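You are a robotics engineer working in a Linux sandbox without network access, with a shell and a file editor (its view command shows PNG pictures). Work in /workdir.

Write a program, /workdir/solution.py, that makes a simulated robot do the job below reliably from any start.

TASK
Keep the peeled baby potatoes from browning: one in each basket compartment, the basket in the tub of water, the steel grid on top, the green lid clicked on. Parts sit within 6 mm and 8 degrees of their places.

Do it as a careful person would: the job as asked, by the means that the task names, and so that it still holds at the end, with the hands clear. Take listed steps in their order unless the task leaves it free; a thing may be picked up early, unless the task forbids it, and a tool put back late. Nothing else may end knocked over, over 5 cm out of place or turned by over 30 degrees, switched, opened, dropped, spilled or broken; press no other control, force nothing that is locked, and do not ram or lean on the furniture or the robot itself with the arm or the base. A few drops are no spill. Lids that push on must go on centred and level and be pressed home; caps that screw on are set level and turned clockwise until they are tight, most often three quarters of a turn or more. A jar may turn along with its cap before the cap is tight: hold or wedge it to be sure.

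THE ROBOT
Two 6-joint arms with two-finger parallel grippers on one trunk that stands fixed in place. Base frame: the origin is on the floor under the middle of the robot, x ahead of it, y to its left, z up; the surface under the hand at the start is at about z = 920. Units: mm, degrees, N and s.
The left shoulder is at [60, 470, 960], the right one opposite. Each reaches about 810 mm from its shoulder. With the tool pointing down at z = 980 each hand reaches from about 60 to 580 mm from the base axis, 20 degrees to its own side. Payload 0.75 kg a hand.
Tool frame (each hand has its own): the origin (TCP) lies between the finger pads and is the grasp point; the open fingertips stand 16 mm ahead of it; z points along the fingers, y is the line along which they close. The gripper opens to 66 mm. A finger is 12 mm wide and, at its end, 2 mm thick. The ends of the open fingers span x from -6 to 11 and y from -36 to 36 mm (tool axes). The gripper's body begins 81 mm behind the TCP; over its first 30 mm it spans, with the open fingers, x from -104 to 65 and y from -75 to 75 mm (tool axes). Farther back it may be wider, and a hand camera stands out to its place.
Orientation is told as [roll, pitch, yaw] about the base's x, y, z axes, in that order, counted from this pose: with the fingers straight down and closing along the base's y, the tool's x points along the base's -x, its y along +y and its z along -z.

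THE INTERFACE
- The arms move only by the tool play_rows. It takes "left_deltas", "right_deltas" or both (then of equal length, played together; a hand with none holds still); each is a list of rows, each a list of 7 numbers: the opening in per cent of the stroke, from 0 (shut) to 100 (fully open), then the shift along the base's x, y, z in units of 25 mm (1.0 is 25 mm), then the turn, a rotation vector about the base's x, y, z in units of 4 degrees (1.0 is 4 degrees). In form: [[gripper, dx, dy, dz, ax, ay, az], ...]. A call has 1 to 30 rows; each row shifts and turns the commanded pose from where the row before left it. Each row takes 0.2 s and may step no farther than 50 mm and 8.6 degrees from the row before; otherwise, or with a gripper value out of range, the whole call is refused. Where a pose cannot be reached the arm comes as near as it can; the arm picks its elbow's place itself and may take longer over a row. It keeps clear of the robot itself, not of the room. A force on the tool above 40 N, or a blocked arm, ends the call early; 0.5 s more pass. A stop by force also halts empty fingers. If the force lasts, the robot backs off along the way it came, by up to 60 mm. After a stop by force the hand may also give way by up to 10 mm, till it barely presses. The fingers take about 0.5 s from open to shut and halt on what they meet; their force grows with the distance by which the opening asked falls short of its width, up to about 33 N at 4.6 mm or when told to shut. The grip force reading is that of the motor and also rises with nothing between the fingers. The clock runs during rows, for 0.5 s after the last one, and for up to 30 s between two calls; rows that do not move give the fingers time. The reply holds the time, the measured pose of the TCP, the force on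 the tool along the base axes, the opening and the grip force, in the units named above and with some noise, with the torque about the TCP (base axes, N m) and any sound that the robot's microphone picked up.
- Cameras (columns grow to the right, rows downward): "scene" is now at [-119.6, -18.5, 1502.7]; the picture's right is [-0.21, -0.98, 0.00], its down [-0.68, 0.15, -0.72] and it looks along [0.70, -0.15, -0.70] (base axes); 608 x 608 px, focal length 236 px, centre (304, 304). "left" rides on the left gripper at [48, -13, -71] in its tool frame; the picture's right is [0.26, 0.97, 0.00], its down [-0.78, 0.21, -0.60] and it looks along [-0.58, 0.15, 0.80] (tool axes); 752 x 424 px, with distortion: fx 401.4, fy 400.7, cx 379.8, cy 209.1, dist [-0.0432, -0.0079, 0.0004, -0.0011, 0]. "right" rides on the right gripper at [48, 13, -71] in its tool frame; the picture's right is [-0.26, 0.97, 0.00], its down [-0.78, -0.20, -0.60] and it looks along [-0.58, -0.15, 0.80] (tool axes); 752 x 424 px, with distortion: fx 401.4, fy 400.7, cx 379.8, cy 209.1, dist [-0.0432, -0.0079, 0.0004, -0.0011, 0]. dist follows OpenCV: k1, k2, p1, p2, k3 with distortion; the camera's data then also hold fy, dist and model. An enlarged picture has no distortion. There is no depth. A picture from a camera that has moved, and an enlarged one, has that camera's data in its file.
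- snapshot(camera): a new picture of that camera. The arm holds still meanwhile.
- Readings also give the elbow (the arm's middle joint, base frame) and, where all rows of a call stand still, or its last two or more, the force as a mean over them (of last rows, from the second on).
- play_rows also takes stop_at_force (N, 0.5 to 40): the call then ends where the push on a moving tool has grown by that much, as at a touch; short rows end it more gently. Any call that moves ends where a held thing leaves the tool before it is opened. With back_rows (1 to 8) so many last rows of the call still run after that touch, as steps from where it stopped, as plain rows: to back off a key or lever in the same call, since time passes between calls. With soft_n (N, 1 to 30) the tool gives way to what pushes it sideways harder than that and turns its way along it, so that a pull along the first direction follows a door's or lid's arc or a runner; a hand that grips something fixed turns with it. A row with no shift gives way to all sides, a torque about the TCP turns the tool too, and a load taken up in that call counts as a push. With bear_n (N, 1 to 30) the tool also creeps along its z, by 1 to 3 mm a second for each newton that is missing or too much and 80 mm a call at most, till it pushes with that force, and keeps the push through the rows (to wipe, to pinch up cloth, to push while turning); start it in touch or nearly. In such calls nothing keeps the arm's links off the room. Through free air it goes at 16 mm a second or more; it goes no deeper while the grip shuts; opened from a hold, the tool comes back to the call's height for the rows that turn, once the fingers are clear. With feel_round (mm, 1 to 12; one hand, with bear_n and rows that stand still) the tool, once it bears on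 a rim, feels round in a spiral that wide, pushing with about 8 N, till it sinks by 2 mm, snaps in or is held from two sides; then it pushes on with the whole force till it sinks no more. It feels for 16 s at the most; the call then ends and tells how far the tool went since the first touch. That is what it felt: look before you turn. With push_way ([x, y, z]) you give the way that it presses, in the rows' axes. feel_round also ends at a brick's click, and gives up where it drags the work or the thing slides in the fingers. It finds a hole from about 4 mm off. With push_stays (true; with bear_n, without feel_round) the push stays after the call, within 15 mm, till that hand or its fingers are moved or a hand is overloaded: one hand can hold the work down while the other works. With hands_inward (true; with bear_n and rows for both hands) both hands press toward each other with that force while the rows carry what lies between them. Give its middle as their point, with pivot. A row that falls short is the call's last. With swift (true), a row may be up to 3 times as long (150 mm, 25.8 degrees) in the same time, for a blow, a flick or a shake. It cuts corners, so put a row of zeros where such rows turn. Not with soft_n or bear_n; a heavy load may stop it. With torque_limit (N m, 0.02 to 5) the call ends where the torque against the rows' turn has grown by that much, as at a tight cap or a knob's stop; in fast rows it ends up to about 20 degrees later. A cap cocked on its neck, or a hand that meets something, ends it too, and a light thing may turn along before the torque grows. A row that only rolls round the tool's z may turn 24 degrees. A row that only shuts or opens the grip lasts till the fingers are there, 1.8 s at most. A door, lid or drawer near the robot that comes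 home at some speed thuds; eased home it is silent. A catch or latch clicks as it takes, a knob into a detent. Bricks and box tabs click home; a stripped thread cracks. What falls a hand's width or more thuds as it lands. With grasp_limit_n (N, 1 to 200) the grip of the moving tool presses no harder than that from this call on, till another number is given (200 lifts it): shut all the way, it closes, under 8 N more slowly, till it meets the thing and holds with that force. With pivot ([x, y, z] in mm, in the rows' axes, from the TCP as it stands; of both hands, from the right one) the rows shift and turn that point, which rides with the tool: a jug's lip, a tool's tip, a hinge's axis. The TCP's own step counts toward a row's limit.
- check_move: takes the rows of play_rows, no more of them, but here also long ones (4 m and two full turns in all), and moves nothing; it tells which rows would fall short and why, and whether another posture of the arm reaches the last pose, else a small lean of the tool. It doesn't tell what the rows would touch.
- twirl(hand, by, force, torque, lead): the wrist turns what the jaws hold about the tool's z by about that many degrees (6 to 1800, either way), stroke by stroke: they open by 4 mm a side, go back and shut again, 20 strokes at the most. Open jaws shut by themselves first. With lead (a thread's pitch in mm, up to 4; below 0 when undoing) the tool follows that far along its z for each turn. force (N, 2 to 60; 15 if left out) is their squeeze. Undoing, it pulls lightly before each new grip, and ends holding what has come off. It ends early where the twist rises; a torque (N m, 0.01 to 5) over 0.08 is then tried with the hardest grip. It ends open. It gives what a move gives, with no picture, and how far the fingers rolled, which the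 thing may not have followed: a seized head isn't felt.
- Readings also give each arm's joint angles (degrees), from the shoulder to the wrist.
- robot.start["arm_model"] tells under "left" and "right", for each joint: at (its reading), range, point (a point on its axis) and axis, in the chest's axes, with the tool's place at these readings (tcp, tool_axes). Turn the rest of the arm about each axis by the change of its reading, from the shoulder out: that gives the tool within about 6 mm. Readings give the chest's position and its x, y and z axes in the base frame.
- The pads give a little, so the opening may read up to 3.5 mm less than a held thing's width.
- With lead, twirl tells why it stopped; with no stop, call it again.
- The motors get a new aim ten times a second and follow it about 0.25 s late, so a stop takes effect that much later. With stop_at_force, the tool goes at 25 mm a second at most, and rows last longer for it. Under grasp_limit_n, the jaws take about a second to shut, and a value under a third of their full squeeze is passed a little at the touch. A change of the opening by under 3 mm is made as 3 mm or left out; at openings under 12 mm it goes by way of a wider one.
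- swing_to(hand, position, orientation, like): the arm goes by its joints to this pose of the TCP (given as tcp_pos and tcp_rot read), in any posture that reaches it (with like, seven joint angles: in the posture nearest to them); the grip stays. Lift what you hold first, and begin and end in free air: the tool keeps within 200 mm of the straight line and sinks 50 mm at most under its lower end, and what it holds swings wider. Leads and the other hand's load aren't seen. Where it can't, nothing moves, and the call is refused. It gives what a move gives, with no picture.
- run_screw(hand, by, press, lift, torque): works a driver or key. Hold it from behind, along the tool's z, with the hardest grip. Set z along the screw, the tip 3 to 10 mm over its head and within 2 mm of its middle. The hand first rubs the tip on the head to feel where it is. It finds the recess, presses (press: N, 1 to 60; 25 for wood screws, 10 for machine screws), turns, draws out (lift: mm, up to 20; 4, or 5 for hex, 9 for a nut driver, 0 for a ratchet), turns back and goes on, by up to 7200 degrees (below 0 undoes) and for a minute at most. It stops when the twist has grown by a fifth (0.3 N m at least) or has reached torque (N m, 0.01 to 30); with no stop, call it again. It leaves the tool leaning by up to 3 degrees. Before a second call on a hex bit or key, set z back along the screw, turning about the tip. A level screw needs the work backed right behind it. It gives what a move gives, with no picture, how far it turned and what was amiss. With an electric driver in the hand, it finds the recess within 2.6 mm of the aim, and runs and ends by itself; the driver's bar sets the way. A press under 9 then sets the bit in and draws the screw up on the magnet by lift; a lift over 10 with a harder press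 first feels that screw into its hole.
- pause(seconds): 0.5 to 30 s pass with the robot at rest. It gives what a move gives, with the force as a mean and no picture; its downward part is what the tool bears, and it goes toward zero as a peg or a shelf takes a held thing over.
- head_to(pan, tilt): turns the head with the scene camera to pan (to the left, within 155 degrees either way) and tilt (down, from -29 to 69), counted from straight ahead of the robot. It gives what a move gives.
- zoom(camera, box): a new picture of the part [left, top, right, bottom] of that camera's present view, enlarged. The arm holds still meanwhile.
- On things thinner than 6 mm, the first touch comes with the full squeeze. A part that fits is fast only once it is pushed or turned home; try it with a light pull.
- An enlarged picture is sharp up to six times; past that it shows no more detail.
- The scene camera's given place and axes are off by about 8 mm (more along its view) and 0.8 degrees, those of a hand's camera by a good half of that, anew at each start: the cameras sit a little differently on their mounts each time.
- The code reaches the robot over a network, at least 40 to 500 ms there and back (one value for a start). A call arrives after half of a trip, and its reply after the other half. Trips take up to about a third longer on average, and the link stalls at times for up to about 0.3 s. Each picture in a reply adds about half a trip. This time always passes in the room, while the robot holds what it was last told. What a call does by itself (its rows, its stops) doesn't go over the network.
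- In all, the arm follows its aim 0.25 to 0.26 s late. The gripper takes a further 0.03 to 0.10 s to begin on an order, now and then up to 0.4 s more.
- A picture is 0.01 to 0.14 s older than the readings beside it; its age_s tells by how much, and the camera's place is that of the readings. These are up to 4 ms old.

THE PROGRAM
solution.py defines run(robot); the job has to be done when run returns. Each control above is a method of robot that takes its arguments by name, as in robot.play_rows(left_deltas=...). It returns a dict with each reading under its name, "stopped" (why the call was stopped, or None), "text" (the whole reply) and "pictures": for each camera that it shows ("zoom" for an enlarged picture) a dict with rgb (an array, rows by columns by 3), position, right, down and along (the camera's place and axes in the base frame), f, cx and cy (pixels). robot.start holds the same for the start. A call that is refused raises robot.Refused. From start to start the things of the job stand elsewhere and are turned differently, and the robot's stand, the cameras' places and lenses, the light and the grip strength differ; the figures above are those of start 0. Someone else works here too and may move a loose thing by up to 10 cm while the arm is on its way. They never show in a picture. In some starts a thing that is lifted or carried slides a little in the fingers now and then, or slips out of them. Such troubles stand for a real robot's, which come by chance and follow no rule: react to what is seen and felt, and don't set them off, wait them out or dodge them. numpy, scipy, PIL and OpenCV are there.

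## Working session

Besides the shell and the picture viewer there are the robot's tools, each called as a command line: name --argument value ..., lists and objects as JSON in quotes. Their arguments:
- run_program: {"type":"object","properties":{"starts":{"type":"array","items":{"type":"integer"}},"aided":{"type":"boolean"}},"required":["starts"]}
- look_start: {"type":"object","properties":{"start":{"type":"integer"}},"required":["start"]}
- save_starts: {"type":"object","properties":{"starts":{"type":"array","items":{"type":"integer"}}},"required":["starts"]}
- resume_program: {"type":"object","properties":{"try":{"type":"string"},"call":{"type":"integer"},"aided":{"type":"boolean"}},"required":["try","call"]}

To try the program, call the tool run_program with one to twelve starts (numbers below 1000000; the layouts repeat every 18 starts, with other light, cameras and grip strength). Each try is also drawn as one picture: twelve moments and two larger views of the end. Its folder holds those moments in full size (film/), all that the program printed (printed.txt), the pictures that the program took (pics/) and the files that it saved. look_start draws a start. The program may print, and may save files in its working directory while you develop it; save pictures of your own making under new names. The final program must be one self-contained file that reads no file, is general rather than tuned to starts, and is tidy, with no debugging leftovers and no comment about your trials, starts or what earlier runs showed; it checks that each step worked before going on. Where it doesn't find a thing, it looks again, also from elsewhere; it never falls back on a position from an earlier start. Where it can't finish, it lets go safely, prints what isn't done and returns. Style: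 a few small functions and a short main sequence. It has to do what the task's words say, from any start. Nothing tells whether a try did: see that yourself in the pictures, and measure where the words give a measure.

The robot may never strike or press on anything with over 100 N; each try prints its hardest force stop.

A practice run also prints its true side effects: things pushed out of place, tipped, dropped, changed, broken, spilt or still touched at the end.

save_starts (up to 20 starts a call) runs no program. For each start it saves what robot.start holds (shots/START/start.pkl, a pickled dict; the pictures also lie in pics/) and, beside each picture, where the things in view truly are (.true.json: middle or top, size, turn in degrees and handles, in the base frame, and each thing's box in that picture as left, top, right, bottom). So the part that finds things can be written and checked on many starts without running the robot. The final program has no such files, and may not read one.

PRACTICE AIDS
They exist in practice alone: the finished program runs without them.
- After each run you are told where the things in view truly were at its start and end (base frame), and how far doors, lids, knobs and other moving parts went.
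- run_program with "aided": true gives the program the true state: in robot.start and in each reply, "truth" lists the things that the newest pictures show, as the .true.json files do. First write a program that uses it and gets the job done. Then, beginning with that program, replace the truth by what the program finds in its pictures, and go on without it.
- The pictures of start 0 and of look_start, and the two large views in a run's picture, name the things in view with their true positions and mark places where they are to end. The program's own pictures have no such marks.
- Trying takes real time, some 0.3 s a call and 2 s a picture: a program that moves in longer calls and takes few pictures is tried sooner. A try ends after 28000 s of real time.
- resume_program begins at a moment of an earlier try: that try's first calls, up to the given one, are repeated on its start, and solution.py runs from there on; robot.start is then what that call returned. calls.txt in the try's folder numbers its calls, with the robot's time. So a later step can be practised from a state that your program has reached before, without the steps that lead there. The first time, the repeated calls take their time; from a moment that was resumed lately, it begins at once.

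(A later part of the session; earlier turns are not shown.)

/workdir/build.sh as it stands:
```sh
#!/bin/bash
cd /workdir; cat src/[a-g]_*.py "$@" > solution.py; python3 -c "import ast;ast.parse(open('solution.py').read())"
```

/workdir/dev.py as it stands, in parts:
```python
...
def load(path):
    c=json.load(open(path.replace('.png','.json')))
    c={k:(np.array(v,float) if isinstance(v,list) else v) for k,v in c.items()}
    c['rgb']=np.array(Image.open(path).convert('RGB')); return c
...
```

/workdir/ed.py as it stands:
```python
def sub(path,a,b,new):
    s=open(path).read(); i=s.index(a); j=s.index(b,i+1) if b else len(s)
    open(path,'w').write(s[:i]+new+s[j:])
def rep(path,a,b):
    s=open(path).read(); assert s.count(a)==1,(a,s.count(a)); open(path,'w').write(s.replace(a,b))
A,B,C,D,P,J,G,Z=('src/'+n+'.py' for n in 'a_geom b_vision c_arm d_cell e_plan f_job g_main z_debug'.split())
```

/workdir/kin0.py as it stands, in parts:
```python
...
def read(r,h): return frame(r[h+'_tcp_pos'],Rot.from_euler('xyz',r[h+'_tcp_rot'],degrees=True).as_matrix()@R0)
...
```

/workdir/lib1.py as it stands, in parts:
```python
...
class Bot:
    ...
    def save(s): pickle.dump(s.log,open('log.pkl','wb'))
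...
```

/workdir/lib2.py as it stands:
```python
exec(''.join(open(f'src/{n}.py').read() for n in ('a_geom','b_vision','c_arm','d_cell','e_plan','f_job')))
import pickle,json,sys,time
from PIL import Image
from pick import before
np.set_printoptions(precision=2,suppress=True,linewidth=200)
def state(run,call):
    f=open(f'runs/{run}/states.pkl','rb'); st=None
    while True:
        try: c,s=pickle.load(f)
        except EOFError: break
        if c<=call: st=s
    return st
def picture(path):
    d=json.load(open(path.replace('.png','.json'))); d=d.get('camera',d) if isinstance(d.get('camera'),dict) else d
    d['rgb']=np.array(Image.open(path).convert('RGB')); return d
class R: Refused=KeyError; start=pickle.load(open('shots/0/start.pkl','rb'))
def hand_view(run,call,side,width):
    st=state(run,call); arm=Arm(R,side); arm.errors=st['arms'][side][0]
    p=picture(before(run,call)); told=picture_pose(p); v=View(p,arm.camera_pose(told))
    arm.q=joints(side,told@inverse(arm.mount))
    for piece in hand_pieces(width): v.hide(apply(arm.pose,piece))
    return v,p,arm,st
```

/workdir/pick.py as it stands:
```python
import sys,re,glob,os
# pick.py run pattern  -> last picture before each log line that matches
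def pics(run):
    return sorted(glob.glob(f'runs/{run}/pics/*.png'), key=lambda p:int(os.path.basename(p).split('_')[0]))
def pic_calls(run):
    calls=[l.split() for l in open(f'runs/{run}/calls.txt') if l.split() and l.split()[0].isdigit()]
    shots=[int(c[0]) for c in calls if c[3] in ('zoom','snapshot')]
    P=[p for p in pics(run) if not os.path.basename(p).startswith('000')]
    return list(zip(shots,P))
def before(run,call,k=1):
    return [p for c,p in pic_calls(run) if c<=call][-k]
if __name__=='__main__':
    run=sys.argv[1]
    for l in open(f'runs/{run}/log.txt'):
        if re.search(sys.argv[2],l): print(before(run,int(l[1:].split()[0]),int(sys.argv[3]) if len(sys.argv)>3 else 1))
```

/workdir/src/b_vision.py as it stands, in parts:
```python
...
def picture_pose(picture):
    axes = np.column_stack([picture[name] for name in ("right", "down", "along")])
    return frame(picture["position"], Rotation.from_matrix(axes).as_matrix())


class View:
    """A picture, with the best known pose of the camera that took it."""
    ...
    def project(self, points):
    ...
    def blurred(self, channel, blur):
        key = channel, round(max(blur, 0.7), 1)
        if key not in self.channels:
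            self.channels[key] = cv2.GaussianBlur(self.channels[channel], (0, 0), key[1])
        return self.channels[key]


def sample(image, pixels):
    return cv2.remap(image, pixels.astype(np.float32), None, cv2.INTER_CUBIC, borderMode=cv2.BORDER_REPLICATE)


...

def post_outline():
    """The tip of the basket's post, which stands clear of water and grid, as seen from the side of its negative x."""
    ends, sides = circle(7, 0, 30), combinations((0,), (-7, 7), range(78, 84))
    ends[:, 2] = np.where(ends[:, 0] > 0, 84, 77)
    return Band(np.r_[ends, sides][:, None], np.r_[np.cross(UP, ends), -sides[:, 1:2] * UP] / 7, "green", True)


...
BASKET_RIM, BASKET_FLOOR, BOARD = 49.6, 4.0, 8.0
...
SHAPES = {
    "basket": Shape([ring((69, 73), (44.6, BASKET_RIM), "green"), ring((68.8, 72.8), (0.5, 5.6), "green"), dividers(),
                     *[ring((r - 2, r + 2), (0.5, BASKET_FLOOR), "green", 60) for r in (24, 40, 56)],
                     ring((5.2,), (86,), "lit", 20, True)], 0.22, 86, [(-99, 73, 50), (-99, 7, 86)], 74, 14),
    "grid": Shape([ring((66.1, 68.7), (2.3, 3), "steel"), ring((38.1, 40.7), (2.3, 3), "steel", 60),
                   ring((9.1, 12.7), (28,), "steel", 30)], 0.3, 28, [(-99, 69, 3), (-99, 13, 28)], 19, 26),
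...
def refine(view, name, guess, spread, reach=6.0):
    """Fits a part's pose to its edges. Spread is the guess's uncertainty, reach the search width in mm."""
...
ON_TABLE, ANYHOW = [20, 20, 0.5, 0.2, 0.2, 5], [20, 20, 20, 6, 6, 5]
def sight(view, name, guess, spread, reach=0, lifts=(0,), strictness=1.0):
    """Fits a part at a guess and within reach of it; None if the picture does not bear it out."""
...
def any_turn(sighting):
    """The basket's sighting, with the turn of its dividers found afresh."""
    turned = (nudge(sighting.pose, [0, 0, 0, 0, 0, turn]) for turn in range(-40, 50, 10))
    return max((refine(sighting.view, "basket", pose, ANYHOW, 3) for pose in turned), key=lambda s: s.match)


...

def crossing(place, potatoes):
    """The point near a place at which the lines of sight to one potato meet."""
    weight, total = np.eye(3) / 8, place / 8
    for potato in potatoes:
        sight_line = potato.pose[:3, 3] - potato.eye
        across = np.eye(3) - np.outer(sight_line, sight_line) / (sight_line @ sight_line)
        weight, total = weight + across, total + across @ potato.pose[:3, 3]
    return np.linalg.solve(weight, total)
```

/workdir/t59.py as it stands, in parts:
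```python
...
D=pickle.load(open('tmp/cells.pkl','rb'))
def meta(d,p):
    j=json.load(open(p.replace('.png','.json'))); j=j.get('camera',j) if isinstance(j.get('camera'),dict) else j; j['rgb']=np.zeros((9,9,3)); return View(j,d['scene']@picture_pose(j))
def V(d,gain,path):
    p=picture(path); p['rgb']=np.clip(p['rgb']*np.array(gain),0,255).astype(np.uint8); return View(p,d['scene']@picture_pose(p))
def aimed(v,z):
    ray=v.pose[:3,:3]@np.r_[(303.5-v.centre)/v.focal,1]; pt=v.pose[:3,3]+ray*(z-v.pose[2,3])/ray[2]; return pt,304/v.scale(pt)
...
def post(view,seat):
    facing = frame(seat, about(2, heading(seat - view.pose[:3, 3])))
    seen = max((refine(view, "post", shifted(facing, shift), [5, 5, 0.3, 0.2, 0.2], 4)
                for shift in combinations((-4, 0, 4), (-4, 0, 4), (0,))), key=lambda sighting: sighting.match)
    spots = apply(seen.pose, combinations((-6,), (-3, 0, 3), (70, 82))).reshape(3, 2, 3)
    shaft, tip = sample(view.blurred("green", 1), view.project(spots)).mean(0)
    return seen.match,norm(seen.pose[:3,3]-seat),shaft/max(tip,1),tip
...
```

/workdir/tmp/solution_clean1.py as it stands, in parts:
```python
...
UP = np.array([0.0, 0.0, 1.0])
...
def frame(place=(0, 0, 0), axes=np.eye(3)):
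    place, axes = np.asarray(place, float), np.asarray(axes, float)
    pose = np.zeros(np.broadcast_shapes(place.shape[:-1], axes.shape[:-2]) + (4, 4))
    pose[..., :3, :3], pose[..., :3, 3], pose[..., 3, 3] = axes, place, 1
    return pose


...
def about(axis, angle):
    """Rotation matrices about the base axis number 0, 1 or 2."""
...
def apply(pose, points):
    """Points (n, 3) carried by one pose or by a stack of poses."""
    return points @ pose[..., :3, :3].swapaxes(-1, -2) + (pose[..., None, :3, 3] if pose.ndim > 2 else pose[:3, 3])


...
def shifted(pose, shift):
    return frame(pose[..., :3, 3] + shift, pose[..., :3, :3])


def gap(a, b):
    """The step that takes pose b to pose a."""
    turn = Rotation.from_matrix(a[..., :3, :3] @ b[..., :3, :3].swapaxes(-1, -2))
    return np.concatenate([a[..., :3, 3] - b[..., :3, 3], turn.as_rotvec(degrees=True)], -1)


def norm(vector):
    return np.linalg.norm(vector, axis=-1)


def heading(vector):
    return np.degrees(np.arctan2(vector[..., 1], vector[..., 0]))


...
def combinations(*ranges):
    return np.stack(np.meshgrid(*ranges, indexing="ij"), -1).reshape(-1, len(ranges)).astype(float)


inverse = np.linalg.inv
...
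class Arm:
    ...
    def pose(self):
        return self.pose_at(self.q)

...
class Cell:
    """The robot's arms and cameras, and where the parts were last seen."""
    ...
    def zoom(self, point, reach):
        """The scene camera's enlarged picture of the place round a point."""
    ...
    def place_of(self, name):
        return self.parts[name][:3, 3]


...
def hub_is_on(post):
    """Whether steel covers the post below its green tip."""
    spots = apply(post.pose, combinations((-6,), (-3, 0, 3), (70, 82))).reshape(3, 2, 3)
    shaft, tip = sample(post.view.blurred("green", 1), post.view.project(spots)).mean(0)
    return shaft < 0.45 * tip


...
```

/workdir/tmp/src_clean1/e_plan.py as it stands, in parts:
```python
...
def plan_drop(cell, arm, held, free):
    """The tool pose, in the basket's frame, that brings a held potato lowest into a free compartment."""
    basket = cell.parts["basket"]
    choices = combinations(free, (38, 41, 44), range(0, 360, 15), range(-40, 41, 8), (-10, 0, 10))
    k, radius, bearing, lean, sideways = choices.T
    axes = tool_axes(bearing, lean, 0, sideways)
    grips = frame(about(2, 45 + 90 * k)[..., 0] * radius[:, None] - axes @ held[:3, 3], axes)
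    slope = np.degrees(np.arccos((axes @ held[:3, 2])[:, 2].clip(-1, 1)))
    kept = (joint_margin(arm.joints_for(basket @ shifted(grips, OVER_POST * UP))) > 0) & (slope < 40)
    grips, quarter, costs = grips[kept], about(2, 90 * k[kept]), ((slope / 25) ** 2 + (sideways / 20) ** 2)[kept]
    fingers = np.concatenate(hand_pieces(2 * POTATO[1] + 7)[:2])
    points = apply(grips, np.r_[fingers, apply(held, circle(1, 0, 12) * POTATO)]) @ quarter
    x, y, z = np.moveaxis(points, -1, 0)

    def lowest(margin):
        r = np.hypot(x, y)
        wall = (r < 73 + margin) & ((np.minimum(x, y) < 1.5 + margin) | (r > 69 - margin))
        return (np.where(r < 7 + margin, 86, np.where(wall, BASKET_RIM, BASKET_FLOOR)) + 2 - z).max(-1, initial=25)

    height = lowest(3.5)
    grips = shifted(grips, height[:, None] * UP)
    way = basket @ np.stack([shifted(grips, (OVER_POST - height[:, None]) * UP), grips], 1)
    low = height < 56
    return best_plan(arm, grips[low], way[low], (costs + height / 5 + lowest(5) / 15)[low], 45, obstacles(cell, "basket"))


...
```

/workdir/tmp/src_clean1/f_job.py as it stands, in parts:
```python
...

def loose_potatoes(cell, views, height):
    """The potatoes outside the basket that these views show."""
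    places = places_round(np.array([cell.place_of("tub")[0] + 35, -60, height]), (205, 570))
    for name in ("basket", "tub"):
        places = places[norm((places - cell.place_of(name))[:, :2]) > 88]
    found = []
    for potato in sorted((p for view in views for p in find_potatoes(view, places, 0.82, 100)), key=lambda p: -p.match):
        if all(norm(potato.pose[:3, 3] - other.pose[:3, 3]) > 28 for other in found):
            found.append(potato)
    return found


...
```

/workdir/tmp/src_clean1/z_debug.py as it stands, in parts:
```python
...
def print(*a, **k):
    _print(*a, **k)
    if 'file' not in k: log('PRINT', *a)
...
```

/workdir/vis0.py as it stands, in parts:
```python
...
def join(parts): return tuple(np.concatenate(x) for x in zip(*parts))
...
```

```bash
cd /workdir && cat > t60.py <<'E'
exec(open('t59.py').read().split("posts=[]")[0])
posts,fills=pickle.load(open('tmp/roles.pkl','rb')); R=pickle.load(open('tmp/posts.pkl','rb'))
there=(R[:,0,0]>.25)&(R[:,0,1]<7); hub=there&(R[:,0,2]<.45)
G=(1,0.65,1.3); out=[]; crops=[]
for i in np.flatnonzero(there):
    run,p,seat=posts[i]; row=[]
    for g in G:
        view=V(D[run],g,p); facing = frame(seat, about(2, heading(seat - view.pose[:3, 3])))
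        seen = max((refine(view, "post", shifted(facing, shift), [5, 5, 0.3, 0.2, 0.2], 4) for shift in combinations((-4, 0, 4), (-4, 0, 4), (0,))), key=lambda s: s.match)
        px=view.project(apply(seen.pose, combinations((-6,), (-3, 0, 3), (70, 82))).reshape(3, 2, 3))
        rgb=np.clip(picture(p)['rgb']*g,0,255).astype(np.float32); row.append(sample(cv2.GaussianBlur(rgb,(0,0),1),px))
    out.append(row)
pickle.dump((np.array(out),hub[there],[posts[i][1] for i in np.flatnonzero(there)]),open('tmp/hub.pkl','wb'))
E
python3 t60.py; cat > t61.py <<'E'
import pickle,numpy as np
np.set_printoptions(precision=2,suppress=True,linewidth=200)
X,hub,P=pickle.load(open('tmp/hub.pkl','rb')); r,g,b=np.moveaxis(X,-1,0)
for name,c in {'g-r':g-r,'.9':g-.9*r,'.8':g-.8*r,'.7':g-.7*r,'.6':g-.6*r,'g-b':g-b,'2g-r-b':2*g-r-b}.items():
    m=c.mean(2); ratio=m[...,0]/np.maximum(m[...,1],1)
    print(name,'hub max',ratio[hub].max(0),'bare min',ratio[~hub].min(0))
for i,p in enumerate(P):
    if '75021' in p: print(p,hub[i],X[i,0].mean(0).round().tolist())
E
python3 t61.py
```

```text
g-r hub max [0.08 0.08 0.12] bare min [ 0.95  0.95 -0.  ]
.9 hub max [0.24 0.24 0.4 ] bare min [0.96 0.96 0.96]
.8 hub max [0.35 0.35 0.58] bare min [0.96 0.96 0.96]
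.7 hub max [0.44 0.44 0.64] bare min [0.96 0.96 0.96]
.6 hub max [0.54 0.54 0.67] bare min [0.96 0.96 0.96]
g-b hub max [0.41 0.41 1.27] bare min [0.96 0.96 0.84]
2g-r-b hub max [0.2  0.19 0.74] bare min [0.96 0.96 0.84]
runs/020_start75021/pics/358_zoom.png False [[238.0, 254.0, 196.0], [244.0, 254.0, 204.0]]
runs/020_start75021/pics/360_zoom.png False [[238.0, 255.0, 197.0], [245.0, 255.0, 204.0]]
runs/020_start75021/pics/408_zoom.png False [[238.0, 255.0, 196.0], [244.0, 254.0, 204.0]]
runs/020_start75021/pics/459_zoom.png True [[148.0, 141.0, 125.0], [227.0, 254.0, 187.0]]
```

```bash
cd /workdir && cat > e2.py <<'E'
from ed import *
rep(J,'''sample(post.view.blurred("green", 1), post.view.project(spots)).mean(0)
    return shaft < 0.45 * tip''','''sample(post.view.blurred("green or glint", 1), post.view.project(spots)).mean(0)
    return shaft < 0.78 * tip''')
E
python3 e2.py; cat > t62.py <<'E'
exec(open('t59.py').read().split("posts=[]")[0])
posts,fills=pickle.load(open('tmp/roles.pkl','rb'))
G=(1,0.65,0.8,1.3); out=[]
for run,p0,p,place in fills:
    d=D[run]; row=[]; ms=[]
    s=sight(V(d,1,p0),'basket',frame(place,d['parts']['basket'][:3,:3]),ANYHOW,12,(0,8),strictness=0.5)
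    if not s: print('none',p0); continue
    basket=any_turn(s).pose
    for g in G:
        view=V(d,g,p)
        spots = combinations(range(6, 62, 2), range(6, 62, 2), (32,)); spots = spots[norm(spots[:, :2]) < 64]
        pixels = view.project(np.stack([apply(basket @ frame(axes=about(2, 90 * k)), spots) for k in range(4)]))
        row.append(((sample(view.blurred("pale", 1), pixels) > 125) & (sample(view.blurred("green", 1), pixels) < 18)).mean(1))
        ms.append(refine(V(d,g,p0),'basket',basket,ANYHOW,3).match)
    out.append((p,np.array(row),ms,basket))
pickle.dump(out,open('tmp/fills.pkl','wb'))
S=np.array([o[1] for o in out]); full=S[:,0]>0.07; M=np.array([o[2] for o in out])
for k,g in enumerate(G): print(g,'free',np.percentile(S[:,k][~full],[50,90,99,100]),'full',np.percentile(S[:,k][full],[0,1,10,50]),'basket match',np.percentile(M[:,k],[0,5,50]))
for i in np.argsort(-np.where(full,0,S[:,0]).max(1))[:5]: print(out[i][0],S[i,0],S[i,3])
for i in np.argsort(np.where(full,S[:,0],1).min(1))[:5]: print(out[i][0],S[i,0],S[i,1])
for i in np.argsort(M[:,0])[:5]: print(out[i][0],M[i])
E
time python3 t62.py
```

```text
1 free [0.   0.   0.06 0.07] full [0.07 0.09 0.2  0.31] basket match [0.32 0.34 0.38]
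0.65 free [0.   0.   0.07 0.12] full [0.   0.01 0.07 0.2 ] basket match [0.28 0.31 0.35]
0.8 free [0.   0.   0.07 0.09] full [0.07 0.08 0.17 0.26] basket match [0.31 0.33 0.37]
1.3 free [0.   0.06 0.16 0.33] full [0.07 0.1  0.22 0.34] basket match [0.21 0.3  0.37]
runs/019_start4009/pics/063_zoom.png [0.07 0.07 0.03 0.  ] [0.19 0.07 0.08 0.1 ]
runs/019_start4009/pics/105_zoom.png [0.33 0.06 0.03 0.  ] [0.44 0.07 0.07 0.11]
runs/019_start4009/pics/185_zoom.png [0.29 0.06 0.29 0.28] [0.42 0.07 0.35 0.32]
runs/019_start4009/pics/147_zoom.png [0.3  0.06 0.03 0.3 ] [0.43 0.07 0.07 0.41]
runs/020_start75021/pics/187_zoom.png [0.3  0.04 0.33 0.21] [0.61 0.09 0.42 0.29]
runs/017_start203/pics/183_zoom.png [0.07 0.   0.27 0.31] [0.07 0.   0.23 0.29]
runs/017_start203/pics/103_zoom.png [0.07 0.   0.   0.  ] [0.07 0.   0.   0.  ]
runs/017_start203/pics/144_zoom.png [0.07 0.   0.   0.3 ] [0.07 0.   0.   0.29]
runs/017_start203/pics/220_zoom.png [0.07 0.38 0.27 0.3 ] [0.07 0.35 0.23 0.29]
runs/017_start203/pics/224_zoom.png [0.07 0.38 0.27 0.31] [0.07 0.35 0.23 0.29]
runs/019_start6010/pics/263_zoom.png [0.32 0.3  0.31 0.31]
runs/020_start75021/pics/308_zoom.png [0.33 0.28 0.31 0.21]
runs/019_start4009/pics/147_zoom.png [0.33 0.29 0.31 0.33]
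runs/019_start6010/pics/107_zoom.png [0.34 0.3  0.32 0.35]
runs/020_start20012/pics/184_zoom.png [0.34 0.32 0.33 0.34]
real	2m38.131s
user	2m36.360s
sys	0m1.649s
```

```bash
cd /workdir && cat > t63.py <<'E'
from replay import *
from PIL import ImageDraw
D=pickle.load(open('tmp/cells.pkl','rb')); F={o[0]:o for o in pickle.load(open('tmp/fills.pkl','rb'))}
S=sorted(F.values(),key=lambda o:np.where(o[1][0]>0.07,o[1][0],1).min()); seen=set(); L=[]
for o in S:
    run=o[0].split('/')[1]
    if run not in seen: seen.add(run); L.append(o[0]); print(o[0],o[1][0])
    if len(L)==4: break
L+=['runs/019_start4009/pics/147_zoom.png','runs/020_start75021/pics/187_zoom.png']
M=Image.new('RGB',(1290,860))
for k,p in enumerate(L):
    im=Image.open(p).convert('RGB'); dr=ImageDraw.Draw(im); j=picture(p); v=View(j,D[p.split('/')[1]]['scene']@picture_pose(j)); b=F[p][3]
    for q in range(4):
        pts=np.r_[[[6,6,32]],[[64*np.cos(a),64*np.sin(a),32] for a in np.linspace(.094,1.477,10)],[[6,6,32]]]
        dr.line([tuple(x) for x in v.project(apply(b@frame(axes=about(2,90*q)),pts))],fill='red')
    M.paste(im.crop((74,74,534,534)).resize((430,430)),(430*(k%3),430*(k//3)))
M.save('tmp/m.png')
E
python3 t63.py
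```

```text
runs/017_start203/pics/183_zoom.png [0.07 0.   0.27 0.31]
runs/020_start86026/pics/185_zoom.png [0.09 0.25 0.27 0.  ]
runs/019_start7024/pics/186_zoom.png [0.1  0.34 0.24 0.  ]
runs/020_start141035/pics/182_zoom.png [0.11 0.   0.24 0.4 ]
```

View /workdir/tmp/m.png

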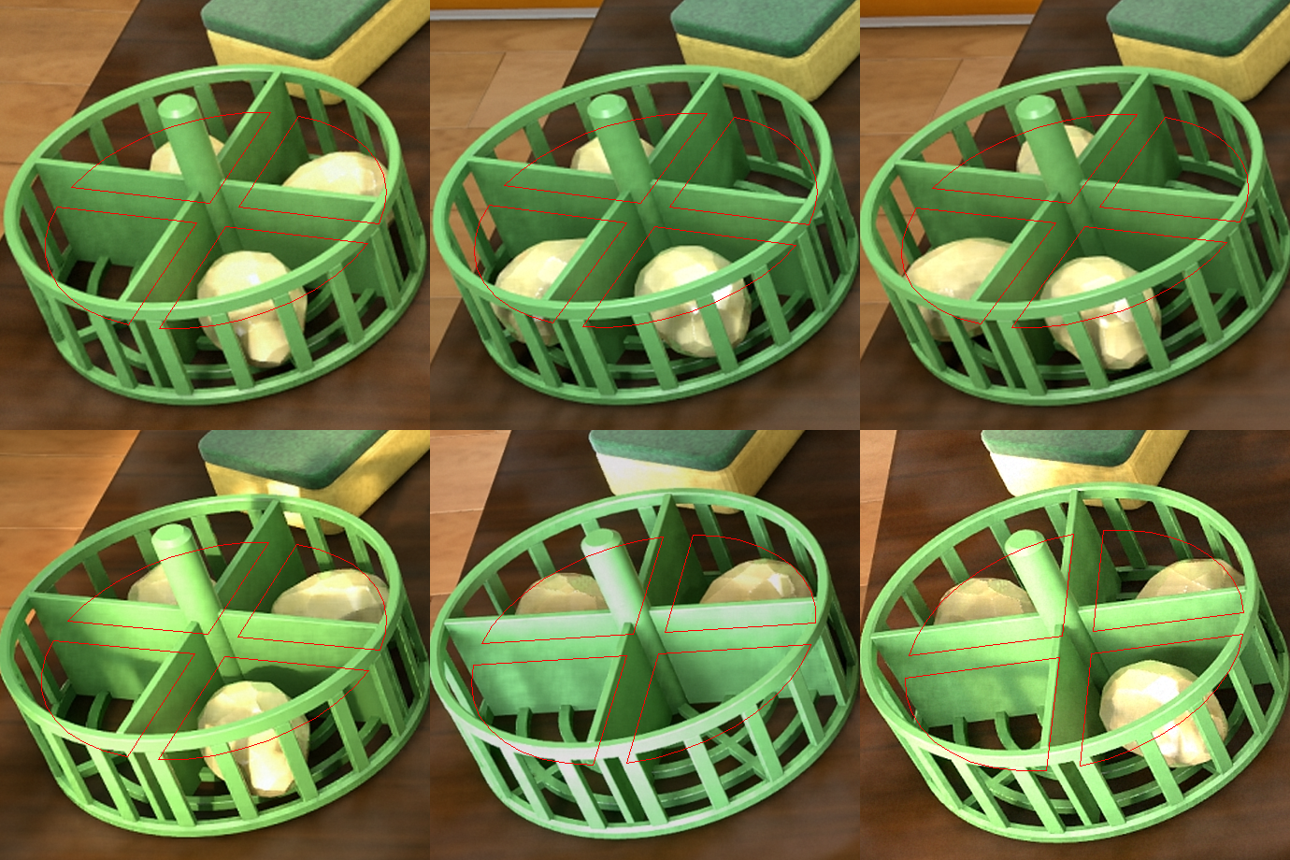

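```bash
cd /workdir && cat > t64.py <<'E'
exec(open('t59.py').read().split("posts=[]")[0])
F=pickle.load(open('tmp/fills.pkl','rb'))
def basket_top(points, margin):
    x,y=abs(points[...,0]),abs(points[...,1]); r=np.hypot(x,y)
    wall = (r < 73 + margin) & ((np.minimum(x, y) < 1.5 + margin) | (r > 69 - margin))
    return np.where(r < 7 + margin, 86, np.where(wall, BASKET_RIM, BASKET_FLOOR))
G=(1,0.65,1.3); data=[]
for p,row,ms,basket in F:
    d=D[p.split('/')[1]]; view=V(d,1,p); per={}
    rgb=cv2.GaussianBlur(picture(p)['rgb'].astype(np.float32),(0,0),1)
    for z in (26,30,34):
        spots = combinations(range(6, 62, 2), range(6, 62, 2), (z,)); spots = spots[norm(spots[:, :2]) < 64]
        spots=spots@about(2,90*np.arange(4)).swapaxes(1,2); eye=apply(inverse(basket),view.pose[:3,3])
        rays=spots+np.linspace(0,0.11,50)[:,None,None,None]*(eye-spots)
        per[z]=(sample(rgb,view.project(apply(basket,spots))),{m:(rays[...,2]>basket_top(rays,m)).all(0) for m in (1,2,3)},norm(spots[...,:2]))
    data.append((p,row[0]>0.07,per))
pickle.dump(data,open('tmp/fills2.pkl','wb'))
E
time python3 t64.py; cat > t65.py <<'E'
import pickle,numpy as np,itertools
np.set_printoptions(precision=2,suppress=True,linewidth=200)
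data=pickle.load(open('tmp/fills2.pkl','rb')); full=np.array([d[1] for d in data]); res=[]
for z,m,rmax,pale,gr,lo in itertools.product((26,30,34),(1,2,3),(64,58,52),(125,100,80),(18,10),(-99,-30)):
    X=np.array([d[2][z][0] for d in data]); O=np.array([d[2][z][1][m]&(d[2][z][2]<rmax) for d in data]); row=[]
    for g in (1,0.65,1.3):
        r,gg,b=np.moveaxis(np.clip(X*g,0,255),-1,0); hit=(np.minimum(r,gg)>pale)&(gg-r<gr)&(gg-r>lo)
        s=(hit&O).sum(-1)/np.maximum(O.sum(-1),1); row+=[s[~full].max(),s[full].min()]
    res.append((min(row[1::2])-max(row[::2]),(z,m,rmax,pale,gr,lo),np.array(row),O.sum(-1).min()))
res.sort(key=lambda r:-r[0])
for r in res[:14]: print(round(r[0],2),*r[1:])
E
python3 t65.py
```

```text
0.29 (26, 1, 64, 100, 18, -99) [0.02 0.38 0.   0.33 0.04 0.39] 67
0.29 (26, 1, 64, 100, 18, -30) [0.01 0.38 0.   0.33 0.04 0.39] 67
0.29 (26, 1, 64, 100, 10, -99) [0.02 0.32 0.   0.33 0.04 0.33] 67
0.29 (26, 1, 64, 100, 10, -30) [0.01 0.32 0.   0.33 0.04 0.33] 67
0.28 (26, 3, 64, 100, 18, -99) [0.02 0.34 0.   0.32 0.04 0.35] 34
0.28 (26, 3, 64, 100, 18, -30) [0.01 0.34 0.   0.32 0.04 0.35] 34
0.28 (26, 3, 64, 100, 10, -99) [0.02 0.33 0.   0.32 0.04 0.33] 34
0.28 (26, 3, 64, 100, 10, -30) [0.01 0.33 0.   0.32 0.04 0.33] 34
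0.28 (26, 2, 64, 100, 18, -99) [0.02 0.34 0.   0.32 0.04 0.35] 41
0.28 (26, 2, 64, 100, 18, -30) [0.01 0.34 0.   0.32 0.04 0.35] 41
0.28 (26, 2, 64, 100, 10, -99) [0.02 0.33 0.   0.32 0.04 0.34] 41
0.28 (26, 2, 64, 100, 10, -30) [0.01 0.33 0.   0.32 0.04 0.34] 41
0.27 (26, 2, 58, 100, 18, -99) [0.01 0.35 0.   0.33 0.05 0.37] 13
0.27 (26, 2, 58, 100, 18, -30) [0.01 0.35 0.   0.33 0.05 0.37] 13
real	0m13.351s
user	0m12.865s
sys	0m0.643s
```

```bash
cd /workdir && cat > e3.py <<'E'
from ed import *
rep(B,'''def post_outline():''','''def basket_top(points, margin):
    """Height of the basket's post, walls or floor under points in its frame, with post and walls thickened by a margin."""
    x, y = abs(points[..., 0]), abs(points[..., 1])
    r = np.hypot(x, y)
    wall = (r < 73 + margin) & ((np.minimum(x, y) < 1.5 + margin) | (r > 69 - margin))
    return np.where(r < 7 + margin, 86, np.where(wall, BASKET_RIM, BASKET_FLOOR))


def post_outline():''')
E
python3 e3.py; grep -n "quarter" src/e_plan.py; cat t22.py | head -40
```

```text
110:    grips, quarter, costs = grips[kept], about(2, 90 * k[kept]), ((slope / 25) ** 2 + (sideways / 20) ** 2)[kept]
112:    points = apply(grips, np.r_[fingers, apply(held, circle(1, 0, 12) * POTATO)]) @ quarter
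# offline planner test on all layouts
exec(''.join(open(f'src/{n}.py').read() for n in ('a_geom','b_vision','c_arm','d_cell','e_plan','f_job')))
import pickle,time,json,sys
np.set_printoptions(precision=0,suppress=True,linewidth=200)
class R: Refused=KeyError; start=pickle.load(open('shots/0/start.pkl','rb'))
def layout(k):
    T={}
    for cam in ('scene','left','right'):
        for t in json.load(open(f'shots/{k}/pics/000_{cam}.true.json'))['things']:
            if 'size' in t and t['centre'][0]<650: T[(t['name'].split()[-1],tuple(t['centre']))]=t['yaw']
    if k==1: T[('potato',(529,-241,936))]=115; T[('board',(322,30,924))]=-90
    if k==17: T[('potato',(515,-47,936))]=float(sys.argv[2]) if len(sys.argv)>2 else 115
    return T
def make(T):
    cell=Cell(R)
    cell.parts={n:frame([c[0],c[1],920],about(2,(y+45)%90-45)) for (n,c),y in T.items() if n in SHAPES}
    cell.potatoes=[Potato(frame([c[0],c[1],941 if c[0]<500 else 937],about(2,y)),None,1) for (n,c),y in T.items() if n=='potato']
    (c,y),=[(c,y) for (n,c),y in T.items() if n=='board']
    pic=dict(rgb=np.full((900,900,3),40,np.uint8),position=[400,0,1920],right=[0,-1,0],down=[-1,0,0],along=[0,0,-1],f=1000,cx=450,cy=450)
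    v=View(pic,picture_pose(pic))
    cv2.fillConvexPoly(pic['rgb'],v.project(apply(frame([c[0],c[1],928],about(2,y)),np.array([[150,31,0],[150,-31,0],[-150,-31,0],[-150,31,0.]]))).round().astype(np.int32),(180,180,180))
    v=View(pic,picture_pose(pic)); cell.zoom=lambda *a:v
    return cell
def lean(T): return np.degrees(np.arccos(-T[2,2]))
def sim(T,parts=True):
    cell=make(T); free=[0,1,2,3]; out=[]
    for _ in range(9):
        if not free: break
        best=(NO_PLAN,None)
        for p in sorted(cell.potatoes,key=lambda p:norm(p.pose[:3,3]-cell.place_of('basket'))):
            best=min(best,(plan_fetch(cell,p,free),p),key=lambda x:x[0].cost)
            if best[0].cost<5: break
        plan,p=best
        if p is None: out.append(f'FAIL {[q.pose[:2,3] for q in cell.potatoes]} free {free}'); break
        cell.potatoes=[q for q in cell.potatoes if q is not p]
        if plan.end is None:
            d=plan_drop(cell,plan.arm,inverse(plan.grip),free); at=(d.grip@inverse(plan.grip))[:3,3]
            free.remove(int(heading(at)%360//90)); out.append(f'{plan.arm.side[0]}{plan.cost:.0f}')
        else:
            cell.potatoes.append(Potato(plan.end,None,1)); out.append(f'{plan.arm.side[0]}{plan.cost:.0f}>{plan.end[:3,3]}')
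```

```bash
cd /workdir && cat > e4.py <<'E'
from ed import *
sub(B,'def basket_top','def post_outline','''def compartment_relief(points, margin):
    """Height of the post, walls or floor under points in a compartment's frame, with a margin round post and walls."""
    r = norm(points[..., :2])
    wall = (r < 73 + margin) & ((points[..., :2].min(-1) < 1.5 + margin) | (r > 69 - margin))
    return np.where(r < 7 + margin, 86, np.where(wall, BASKET_RIM, BASKET_FLOOR))


''')
sub(P,'''    x, y, z = np.moveaxis(points, -1, 0)

    def lowest''','''    height = lowest(3.5)''','''
    def lowest(margin):
        return (compartment_relief(points, margin) + 2 - points[..., 2]).max(-1, initial=25)

''')
rep(B,'''def crossing(''','''def potato_share(view, compartment):
    """How much of a compartment's inside, as far as the walls leave it in sight, has a potato's colour."""
    spots = combinations(range(6, 62, 2), range(6, 62, 2), (26,))
    rays = spots + np.linspace(0, 0.11, 50)[:, None, None] * (apply(inverse(compartment), view.pose[:3, 3]) - spots)
    in_sight = (rays[..., 2] > compartment_relief(rays, 2)).all(0) & (norm(spots[:, :2]) < 64)
    pixels = view.project(apply(compartment, spots[None]))
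    coloured = (sample(view.blurred("pale", 1), pixels) > 100) & (sample(view.blurred("green", 1), pixels) < 18)
    return (coloured & in_sight).sum() / max(in_sight.sum(), 1)


def crossing(''')
sub(J,'''    basket = cell.parts["basket"]
    view = cell.zoom(basket[:3, 3] + 30 * UP, 110)''','''

def loose_potatoes''','''    view = cell.zoom(cell.place_of("basket") + 30 * UP, 110)
    return [k for k in range(4) if potato_share(view, cell.parts["basket"] @ frame(axes=about(2, 90 * k))) < 0.16]
''')
E
python3 e4.py && sed -n 98,122p src/e_plan.py && sed -n 66,80p src/f_job.py && cat > t66.py <<'E'
exec(open('t59.py').read().split("posts=[]")[0])
F=pickle.load(open('tmp/fills.pkl','rb')); full=np.array([f[1][0]>0.07 for f in F])
for g in (1,0.65,1.3,(1.15,1,0.8),(0.85,1,1.2)):
    S=[]
    for p,row,ms,basket in F:
        v=V(D[p.split('/')[1]],g,p); S.append([potato_share(v,basket@frame(axes=about(2,90*k))) for k in range(4)])
    S=np.array(S); print(g,'free max',S[~full].max(),'full min',S[full].min())
E
python3 t66.py
```

```text
    return [cheapest(group) for group in plans]


def plan_drop(cell, arm, held, free):
    """The tool pose, in the basket's frame, that brings a held potato lowest into a free compartment."""
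    basket = cell.parts["basket"]
    choices = combinations(free, (38, 41, 44), range(0, 360, 15), range(-40, 41, 8), (-10, 0, 10))
    k, radius, bearing, lean, sideways = choices.T
    axes = tool_axes(bearing, lean, 0, sideways)
    grips = frame(about(2, 45 + 90 * k)[..., 0] * radius[:, None] - axes @ held[:3, 3], axes)
    slope = np.degrees(np.arccos((axes @ held[:3, 2])[:, 2].clip(-1, 1)))
    kept = (joint_margin(arm.joints_for(basket @ shifted(grips, OVER_POST * UP))) > 0) & (slope < 40)
    grips, quarter, costs = grips[kept], about(2, 90 * k[kept]), ((slope / 25) ** 2 + (sideways / 20) ** 2)[kept]
    fingers = np.concatenate(hand_pieces(2 * POTATO[1] + 7)[:2])
    points = apply(grips, np.r_[fingers, apply(held, circle(1, 0, 12) * POTATO)]) @ quarter

    def lowest(margin):
        return (compartment_relief(points, margin) + 2 - points[..., 2]).max(-1, initial=25)

    height = lowest(3.5)
    grips = shifted(grips, height[:, None] * UP)
    way = basket @ np.stack([shifted(grips, (OVER_POST - height[:, None]) * UP), grips], 1)
    low = height < 56
    return best_plan(arm, grips[low], way[low], (costs + height / 5 + lowest(5) / 15)[low], 45, obstacles(cell, "basket"))

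            release(cell, arm)


# ---------------------------------------------------------------- potatoes

def free_compartments(cell):
    """The compartments of the basket in which no potato shows."""
    look_again(cell, "basket")
    view = cell.zoom(cell.place_of("basket") + 30 * UP, 110)
    return [k for k in range(4) if potato_share(view, cell.parts["basket"] @ frame(axes=about(2, 90 * k))) < 0.16]


def loose_potatoes(cell, views, height):
    """The potatoes outside the basket that these views show."""
    places = places_round(np.array([cell.place_of("tub")[0] + 35, -60, height]), (205, 570))
1 free max 0.02 full min 0.33852140077821014
0.65 free max 0.0 full min 0.3151750972762646
1.3 free max 0.023411371237458192 full min 0.35019455252918286
(1.15, 1, 0.8) free max 0.0311284046692607 full min 0.3463035019455253
(0.85, 1, 1.2) free max 0.016778523489932886 full min 0.0
```

```bash
cd /workdir && cat > t67.py <<'E'
import pickle,numpy as np,itertools
np.set_printoptions(precision=2,suppress=True,linewidth=200)
data=pickle.load(open('tmp/fills2.pkl','rb')); full=np.array([d[1] for d in data])
X=np.array([d[2][26][0] for d in data]); O=np.array([d[2][26][1][2] for d in data])
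for gr in (18,22,26,30):
    row=[]
    for g in (1,0.65,1.3,(1.1,1,.9),(.93,1,1.1),(.88,1,1.15)):
        r,gg,b=np.moveaxis(np.clip(X*np.array(g),0,255),-1,0); hit=(np.minimum(r,gg)>100)&(gg-r<gr)
        s=(hit&O).sum(-1)/np.maximum(O.sum(-1),1); row+=[s[~full].max(),s[full].min()]
    print(gr,np.array(row))
r,gg,b=np.moveaxis(X,-1,0); hit=(np.minimum(r,gg)>100)&(gg-r<18)&O
m=np.array([np.median((gg-r)[i][hit[i]]) for i in range(len(X)) if full[i].all()]); print(np.sort(m)[::2])
E
python3 t67.py; cat > t68.py <<'E'
exec(open('t59.py').read().split("posts=[]")[0])
posts,fills=pickle.load(open('tmp/roles.pkl','rb')); done=set()
for run,p0,p,place in fills:
    if run in done: continue
    done.add(run); d=D[run]; L=list(d['pc'].values()); i=L.index(p); cell=Cell(R); cell.parts=d['parts']; out=[]
    for g in (1,0.7,1.3):
        f=loose_potatoes(cell,[V(d,g,q) for q in L[i+1:i+3]],941); out.append(' '.join(f'{100*x.match:.0f}' for x in f).ljust(20))
    print(run[9:].ljust(7),*out,flush=True)
E
time python3 t68.py
```

```text
18 [0.02 0.34 0.   0.32 0.04 0.35 0.02 0.35 0.02 0.15 0.02 0.  ]
22 [0.02 0.34 0.   0.32 0.05 0.35 0.02 0.35 0.02 0.2  0.02 0.  ]
26 [0.02 0.34 0.   0.32 0.05 0.36 0.03 0.35 0.02 0.33 0.02 0.03]
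30 [0.02 0.34 0.   0.32 0.06 0.36 0.04 0.35 0.02 0.34 0.02 0.16]
[-18.74 -17.48 -16.86 -14.93 -14.63 -14.54 -14.4  -12.95 -12.91 -12.62 -11.96 -11.27 -10.87 -10.81 -10.81 -10.67  -9.65  -9.59  -8.94  -8.9   -8.63  -8.45  -8.39  -8.09  -7.51  -7.38  -6.66  -6.64
  -6.52  -6.32  -5.46  -5.39  -5.02  -4.82  -4.54  -4.29  -3.26  -3.03  -2.99  -1.88  -0.93  -0.76  -0.68  -0.61  -0.14  -0.07   0.69   5.34]
198     100 100 100 100      99 99 99 99          99 99 97 97         
199     100 100 100          100 99 99            100 100 100         
200     100 100 100 100      99 99 99 98          100 99 99 98        
201     100 100 100 100      100 100 99 99        100 100 100 99      
202     100 100 100 100      100 99 99 99         100 98 98 88        
203     100 99 98 97         100 96 95 91         88 83               
204     100 100 100 99       99 98 98 97          100 100 100 98      
205     100 100 100 99       99 99 98 97          99 98 98 96         
209     100 100 100 100      100 99 99 98         100 90              
210     98 98 91 87          94 88                                    
213     100 100 100 100      100 100 99 99        100 100 100 99      
215     100 99 99            98 98 97             100 99 99           
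10020   100 100 100 99       99 99 98 95          99 99 86            
1016    100 100 100 100      99 98 98 98          99 96 93            
11019   100 100 100 100      99 99 99 98          100 99 99 97        
12023   100 100 97           98 98 93             99 98               
2007    100 100 100 98       100 99 98 95         99 97 97            
3016    100 100 100 99       99 99 98 97          100 100 100 93      
4009    98 97 97 96          94 93 93 91          95 93 93 91         
5018    100 100 100 100      100 99 99 99         100 99 99 99        
6010    100 100 99 97        98 98 98 94          99 98 98 90         
7024    100 100 100 100      100 99 99 99         100 98 96 89        
8011    100 100 100          100 99 99            100 96 96           
9017    100 100 100          99 99 98             100 100 91          
108001  100 100 100          100 99 98            100 98 86           
119012  100 100 100 100      100 100 99 99        100 100 100 100     
130027  100 100 100 99       99 99 98 98          99 99 99 99         
141035  100 100 100 92       100 99 99 85         100 99 99           
20012   100 100 100 100      100 99 99 99         100 100 100 99      
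31001   100 100 100 99       100 98 98 98         100 97 97 97        
42012   100 100 100 100      99 99 99 99          100 100 100 100     
53016   100 100 100 100      100 99 99 99         100 100 100 99      
64019   100 100 100 99       100 99 99 97         100 98 88           
75021   100 99 97            99 97 94             96 90 82            
86026   100 100 100 100      100 99 99 99         100 98 98 95        
97032   100 100 100 99       98 98 98 96          96 93 93 82         
real	0m51.818s
user	0m50.315s
sys	0m5.895s
```

```bash
cd /workdir && python3 - <<'E'
from ed import *
rep(B,'pixels) < 18)','pixels) < 25)')
E
cat > t69.py <<'E'
exec(open('t59.py').read().split("posts=[]")[0])
from PIL import ImageDraw
posts,fills=pickle.load(open('tmp/roles.pkl','rb')); M=Image.new('RGB',(1280,800)); k=0
for want in ('017_start210','020_start141035','020_start75021','019_start4009'):
    run,p0,p,place=[f for f in fills if f[0]==want][0]
    d=D[run]; L=list(d['pc'].values()); i=L.index(p); cell=Cell(R); cell.parts=d['parts']
    vs=[V(d,1,q) for q in L[i+1:i+3]]; f=loose_potatoes(cell,vs,941); c=np.mean([x.pose[:3,3] for x in f if x.pose[0,3]<420],0)
    j=int(np.argmin([norm(v.project(c)-304) for v in vs])); x,y=vs[j].project(c); im=Image.open(L[i+1+j]).convert('RGB'); dr=ImageDraw.Draw(im)
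    for q in f: dr.text(tuple(vs[j].project(q.pose[:3,3])+[-8,-32]),f'{q.match:.2f}',fill='red')
    M.paste(im.crop((int(x)-160,int(y)-120,int(x)+160,int(y)+80)).resize((640,400),Image.BICUBIC),(640*(k%2),400*(k//2))); k+=1
M.save('tmp/m.png')
E
python3 t69.py
```

```text
(no output)
```

View /workdir/tmp/m.png

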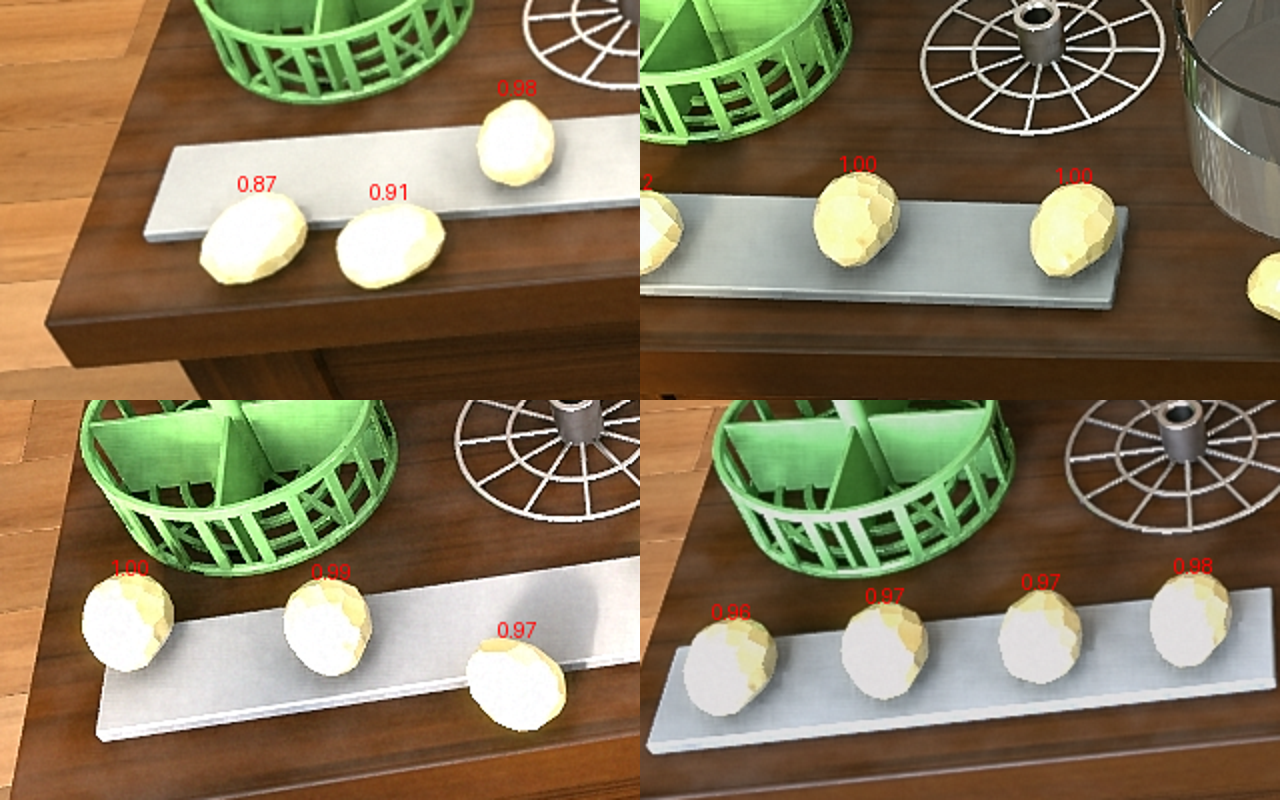

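```bash
cd /workdir && cat > t70.py <<'E'
exec(open('t59.py').read().split("posts=[]")[0])
rows={'rim':[],'grid':[],'tub':[]}
for run,d in D.items():
    zs=[p for c,p in d['pc'].items() if 'zoom' in p]; ms=[meta(d,p) for p in zs]
    for name in ('tub','grid'):
        sel=[p for p,v in zip(zs,ms) if norm(aimed(v,960)[0][:2]-d['parts'][name][:2,3])<6 and abs(aimed(v,960)[1]-125)<4]
        for n,p in enumerate([sel[0],sel[len(sel)//2],sel[-1]] if name=='tub' else [sel[0],sel[-1]]):
            model='rim' if name=='tub' and n else name; row=[]
            for g in (1,0.65,1.3):
                s=sight(V(d,g,p),model,d['parts'][name],ON_TABLE if model=='rim' else ANYHOW,30,(0,),strictness=-9); row+=[s.match,norm(gap(s.pose,d['parts'][name])[:3])]
            rows[model].append((p,np.array(row)))
for n,r in rows.items():
    A=np.array([x[1] for x in r]); print(n,SHAPES[n].least_match,'\n',np.percentile(A,[0,5,50,95,100],0))
    for i in list(np.argsort(A[:,0])[:3])+list(np.argsort(-A[:,1])[:3]): print('   ',*r[i])
E
time python3 t70.py
```

```text
rim 0.25 
 [[0.2  0.09 0.16 0.12 0.2  0.12]
 [0.22 0.17 0.22 0.17 0.22 0.16]
 [0.3  0.46 0.3  0.47 0.3  0.46]
 [0.58 1.55 0.58 1.48 0.58 1.58]
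 [0.63 2.95 0.62 3.3  0.63 3.13]]
    runs/017_start210/pics/499_zoom.png [0.2  0.43 0.22 0.72 0.22 0.7 ]
    runs/020_start64019/pics/413_zoom.png [0.2  0.32 0.22 0.56 0.21 0.56]
    runs/019_start12023/pics/459_zoom.png [0.21 1.49 0.16 1.26 0.21 1.49]
    runs/017_start205/pics/405_zoom.png [0.23 2.95 0.2  3.3  0.24 3.13]
    runs/019_start11019/pics/392_zoom.png [0.23 1.98 0.23 1.97 0.23 1.92]
    runs/017_start205/pics/295_zoom.png [0.47 1.78 0.45 1.8  0.48 1.78]
grid 0.3 
 [[ 0.06  0.    0.04  0.    0.06  0.02]
 [ 0.81  0.12  0.8   0.13  0.81  0.1 ]
 [ 0.85  0.62  0.83  0.61  0.86  0.6 ]
 [ 0.87  1.77  0.86  1.78  0.89  1.72]
 [ 0.88 41.15  0.87 23.4   0.91 42.82]]
    runs/019_start1016/pics/311_zoom.png [ 0.06 41.15  0.04 23.4   0.06 42.82]
    runs/020_start119012/pics/009_zoom.png [0.79 0.   0.77 0.   0.8  0.02]
    runs/020_start119012/pics/337_zoom.png [0.79 1.74 0.78 1.75 0.79 1.71]
    runs/019_start1016/pics/311_zoom.png [ 0.06 41.15  0.04 23.4   0.06 42.82]
    runs/017_start205/pics/299_zoom.png [0.83 1.95 0.81 1.93 0.84 1.93]
    runs/017_start215/pics/384_zoom.png [0.85 1.92 0.84 1.94 0.86 1.93]
tub 0.2 
 [[0.33 0.02 0.32 0.   0.34 0.03]
 [0.34 0.04 0.33 0.03 0.34 0.03]
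 [0.36 0.28 0.35 0.24 0.37 0.26]
 [0.39 0.65 0.38 0.66 0.4  0.69]
 [0.41 0.86 0.4  0.71 0.42 0.95]]
    runs/017_start205/pics/013_zoom.png [0.33 0.32 0.32 0.16 0.34 0.31]
    runs/017_start215/pics/011_zoom.png [0.33 0.7  0.32 0.67 0.34 0.68]
    runs/019_start12023/pics/011_zoom.png [0.34 0.31 0.33 0.29 0.34 0.3 ]
    runs/017_start200/pics/063_zoom.png [0.35 0.86 0.33 0.71 0.36 0.95]
    runs/017_start215/pics/011_zoom.png [0.33 0.7  0.32 0.67 0.34 0.68]
    runs/020_start130027/pics/064_zoom.png [0.37 0.63 0.35 0.65 0.38 0.67]
real	0m37.581s
user	0m36.808s
sys	0m0.900s
```

```bash
cd /workdir && grep -h "anew" runs/01[79]_*/printed.txt runs/020_*/printed.txt | sort | uniq -c; python3 -c "
from PIL import Image
M=Image.new('RGB',(1216,405))
for k,p in enumerate(['runs/019_start1016/pics/311_zoom.png','runs/017_start210/pics/499_zoom.png','runs/020_start64019/pics/413_zoom.png']): M.paste(Image.open(p).resize((405,405)),(405*k,0))
M.save('tmp/m.png')"
```

```text
      1 Starting the step anew: the grid is not where it was.
      1 Starting the step anew: the left arm stopped: it fell short.
      2 Starting the step anew: the left arm stopped: stopped in row 4 (left hand): the held thing left the tool; the commanded pose is now the measured one.
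     10 Starting the step anew: the lid is not where it was.
      2 Starting the step anew: the right arm stopped: stopped in row 4 (right hand): the held thing left the tool; the commanded pose is now the measured one.
```

View /workdir/tmp/m.png

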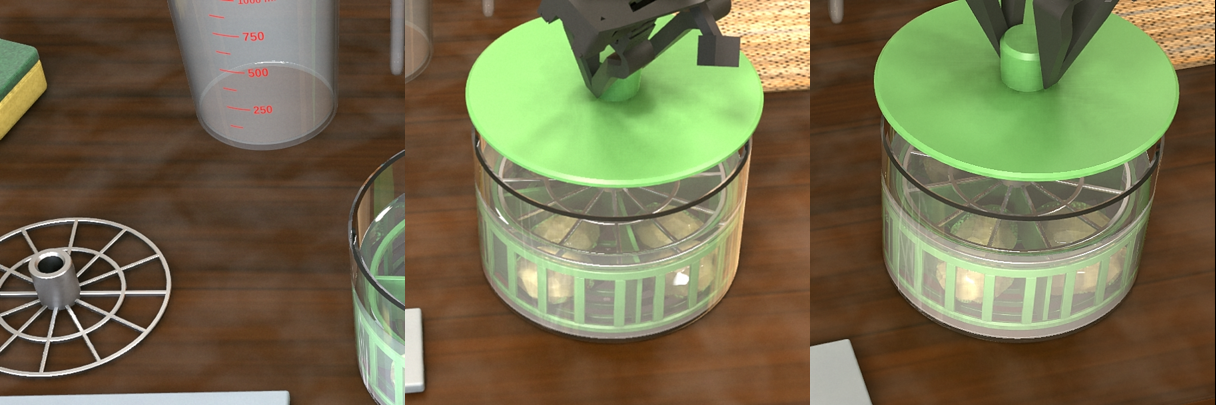

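```bash
cd /workdir && ./build.sh && python3 lint.py; python3 t22.py 2>&1 | tail -22
```

```text
long band_offsets 24
unused def run
1314 lines
Traceback (most recent call last):
  File "/workdir/t22.py", line 54, in <module>
    for k in eval(sys.argv[1]):
                  ~~~~~~~~^^^
IndexError: list index out of range
```

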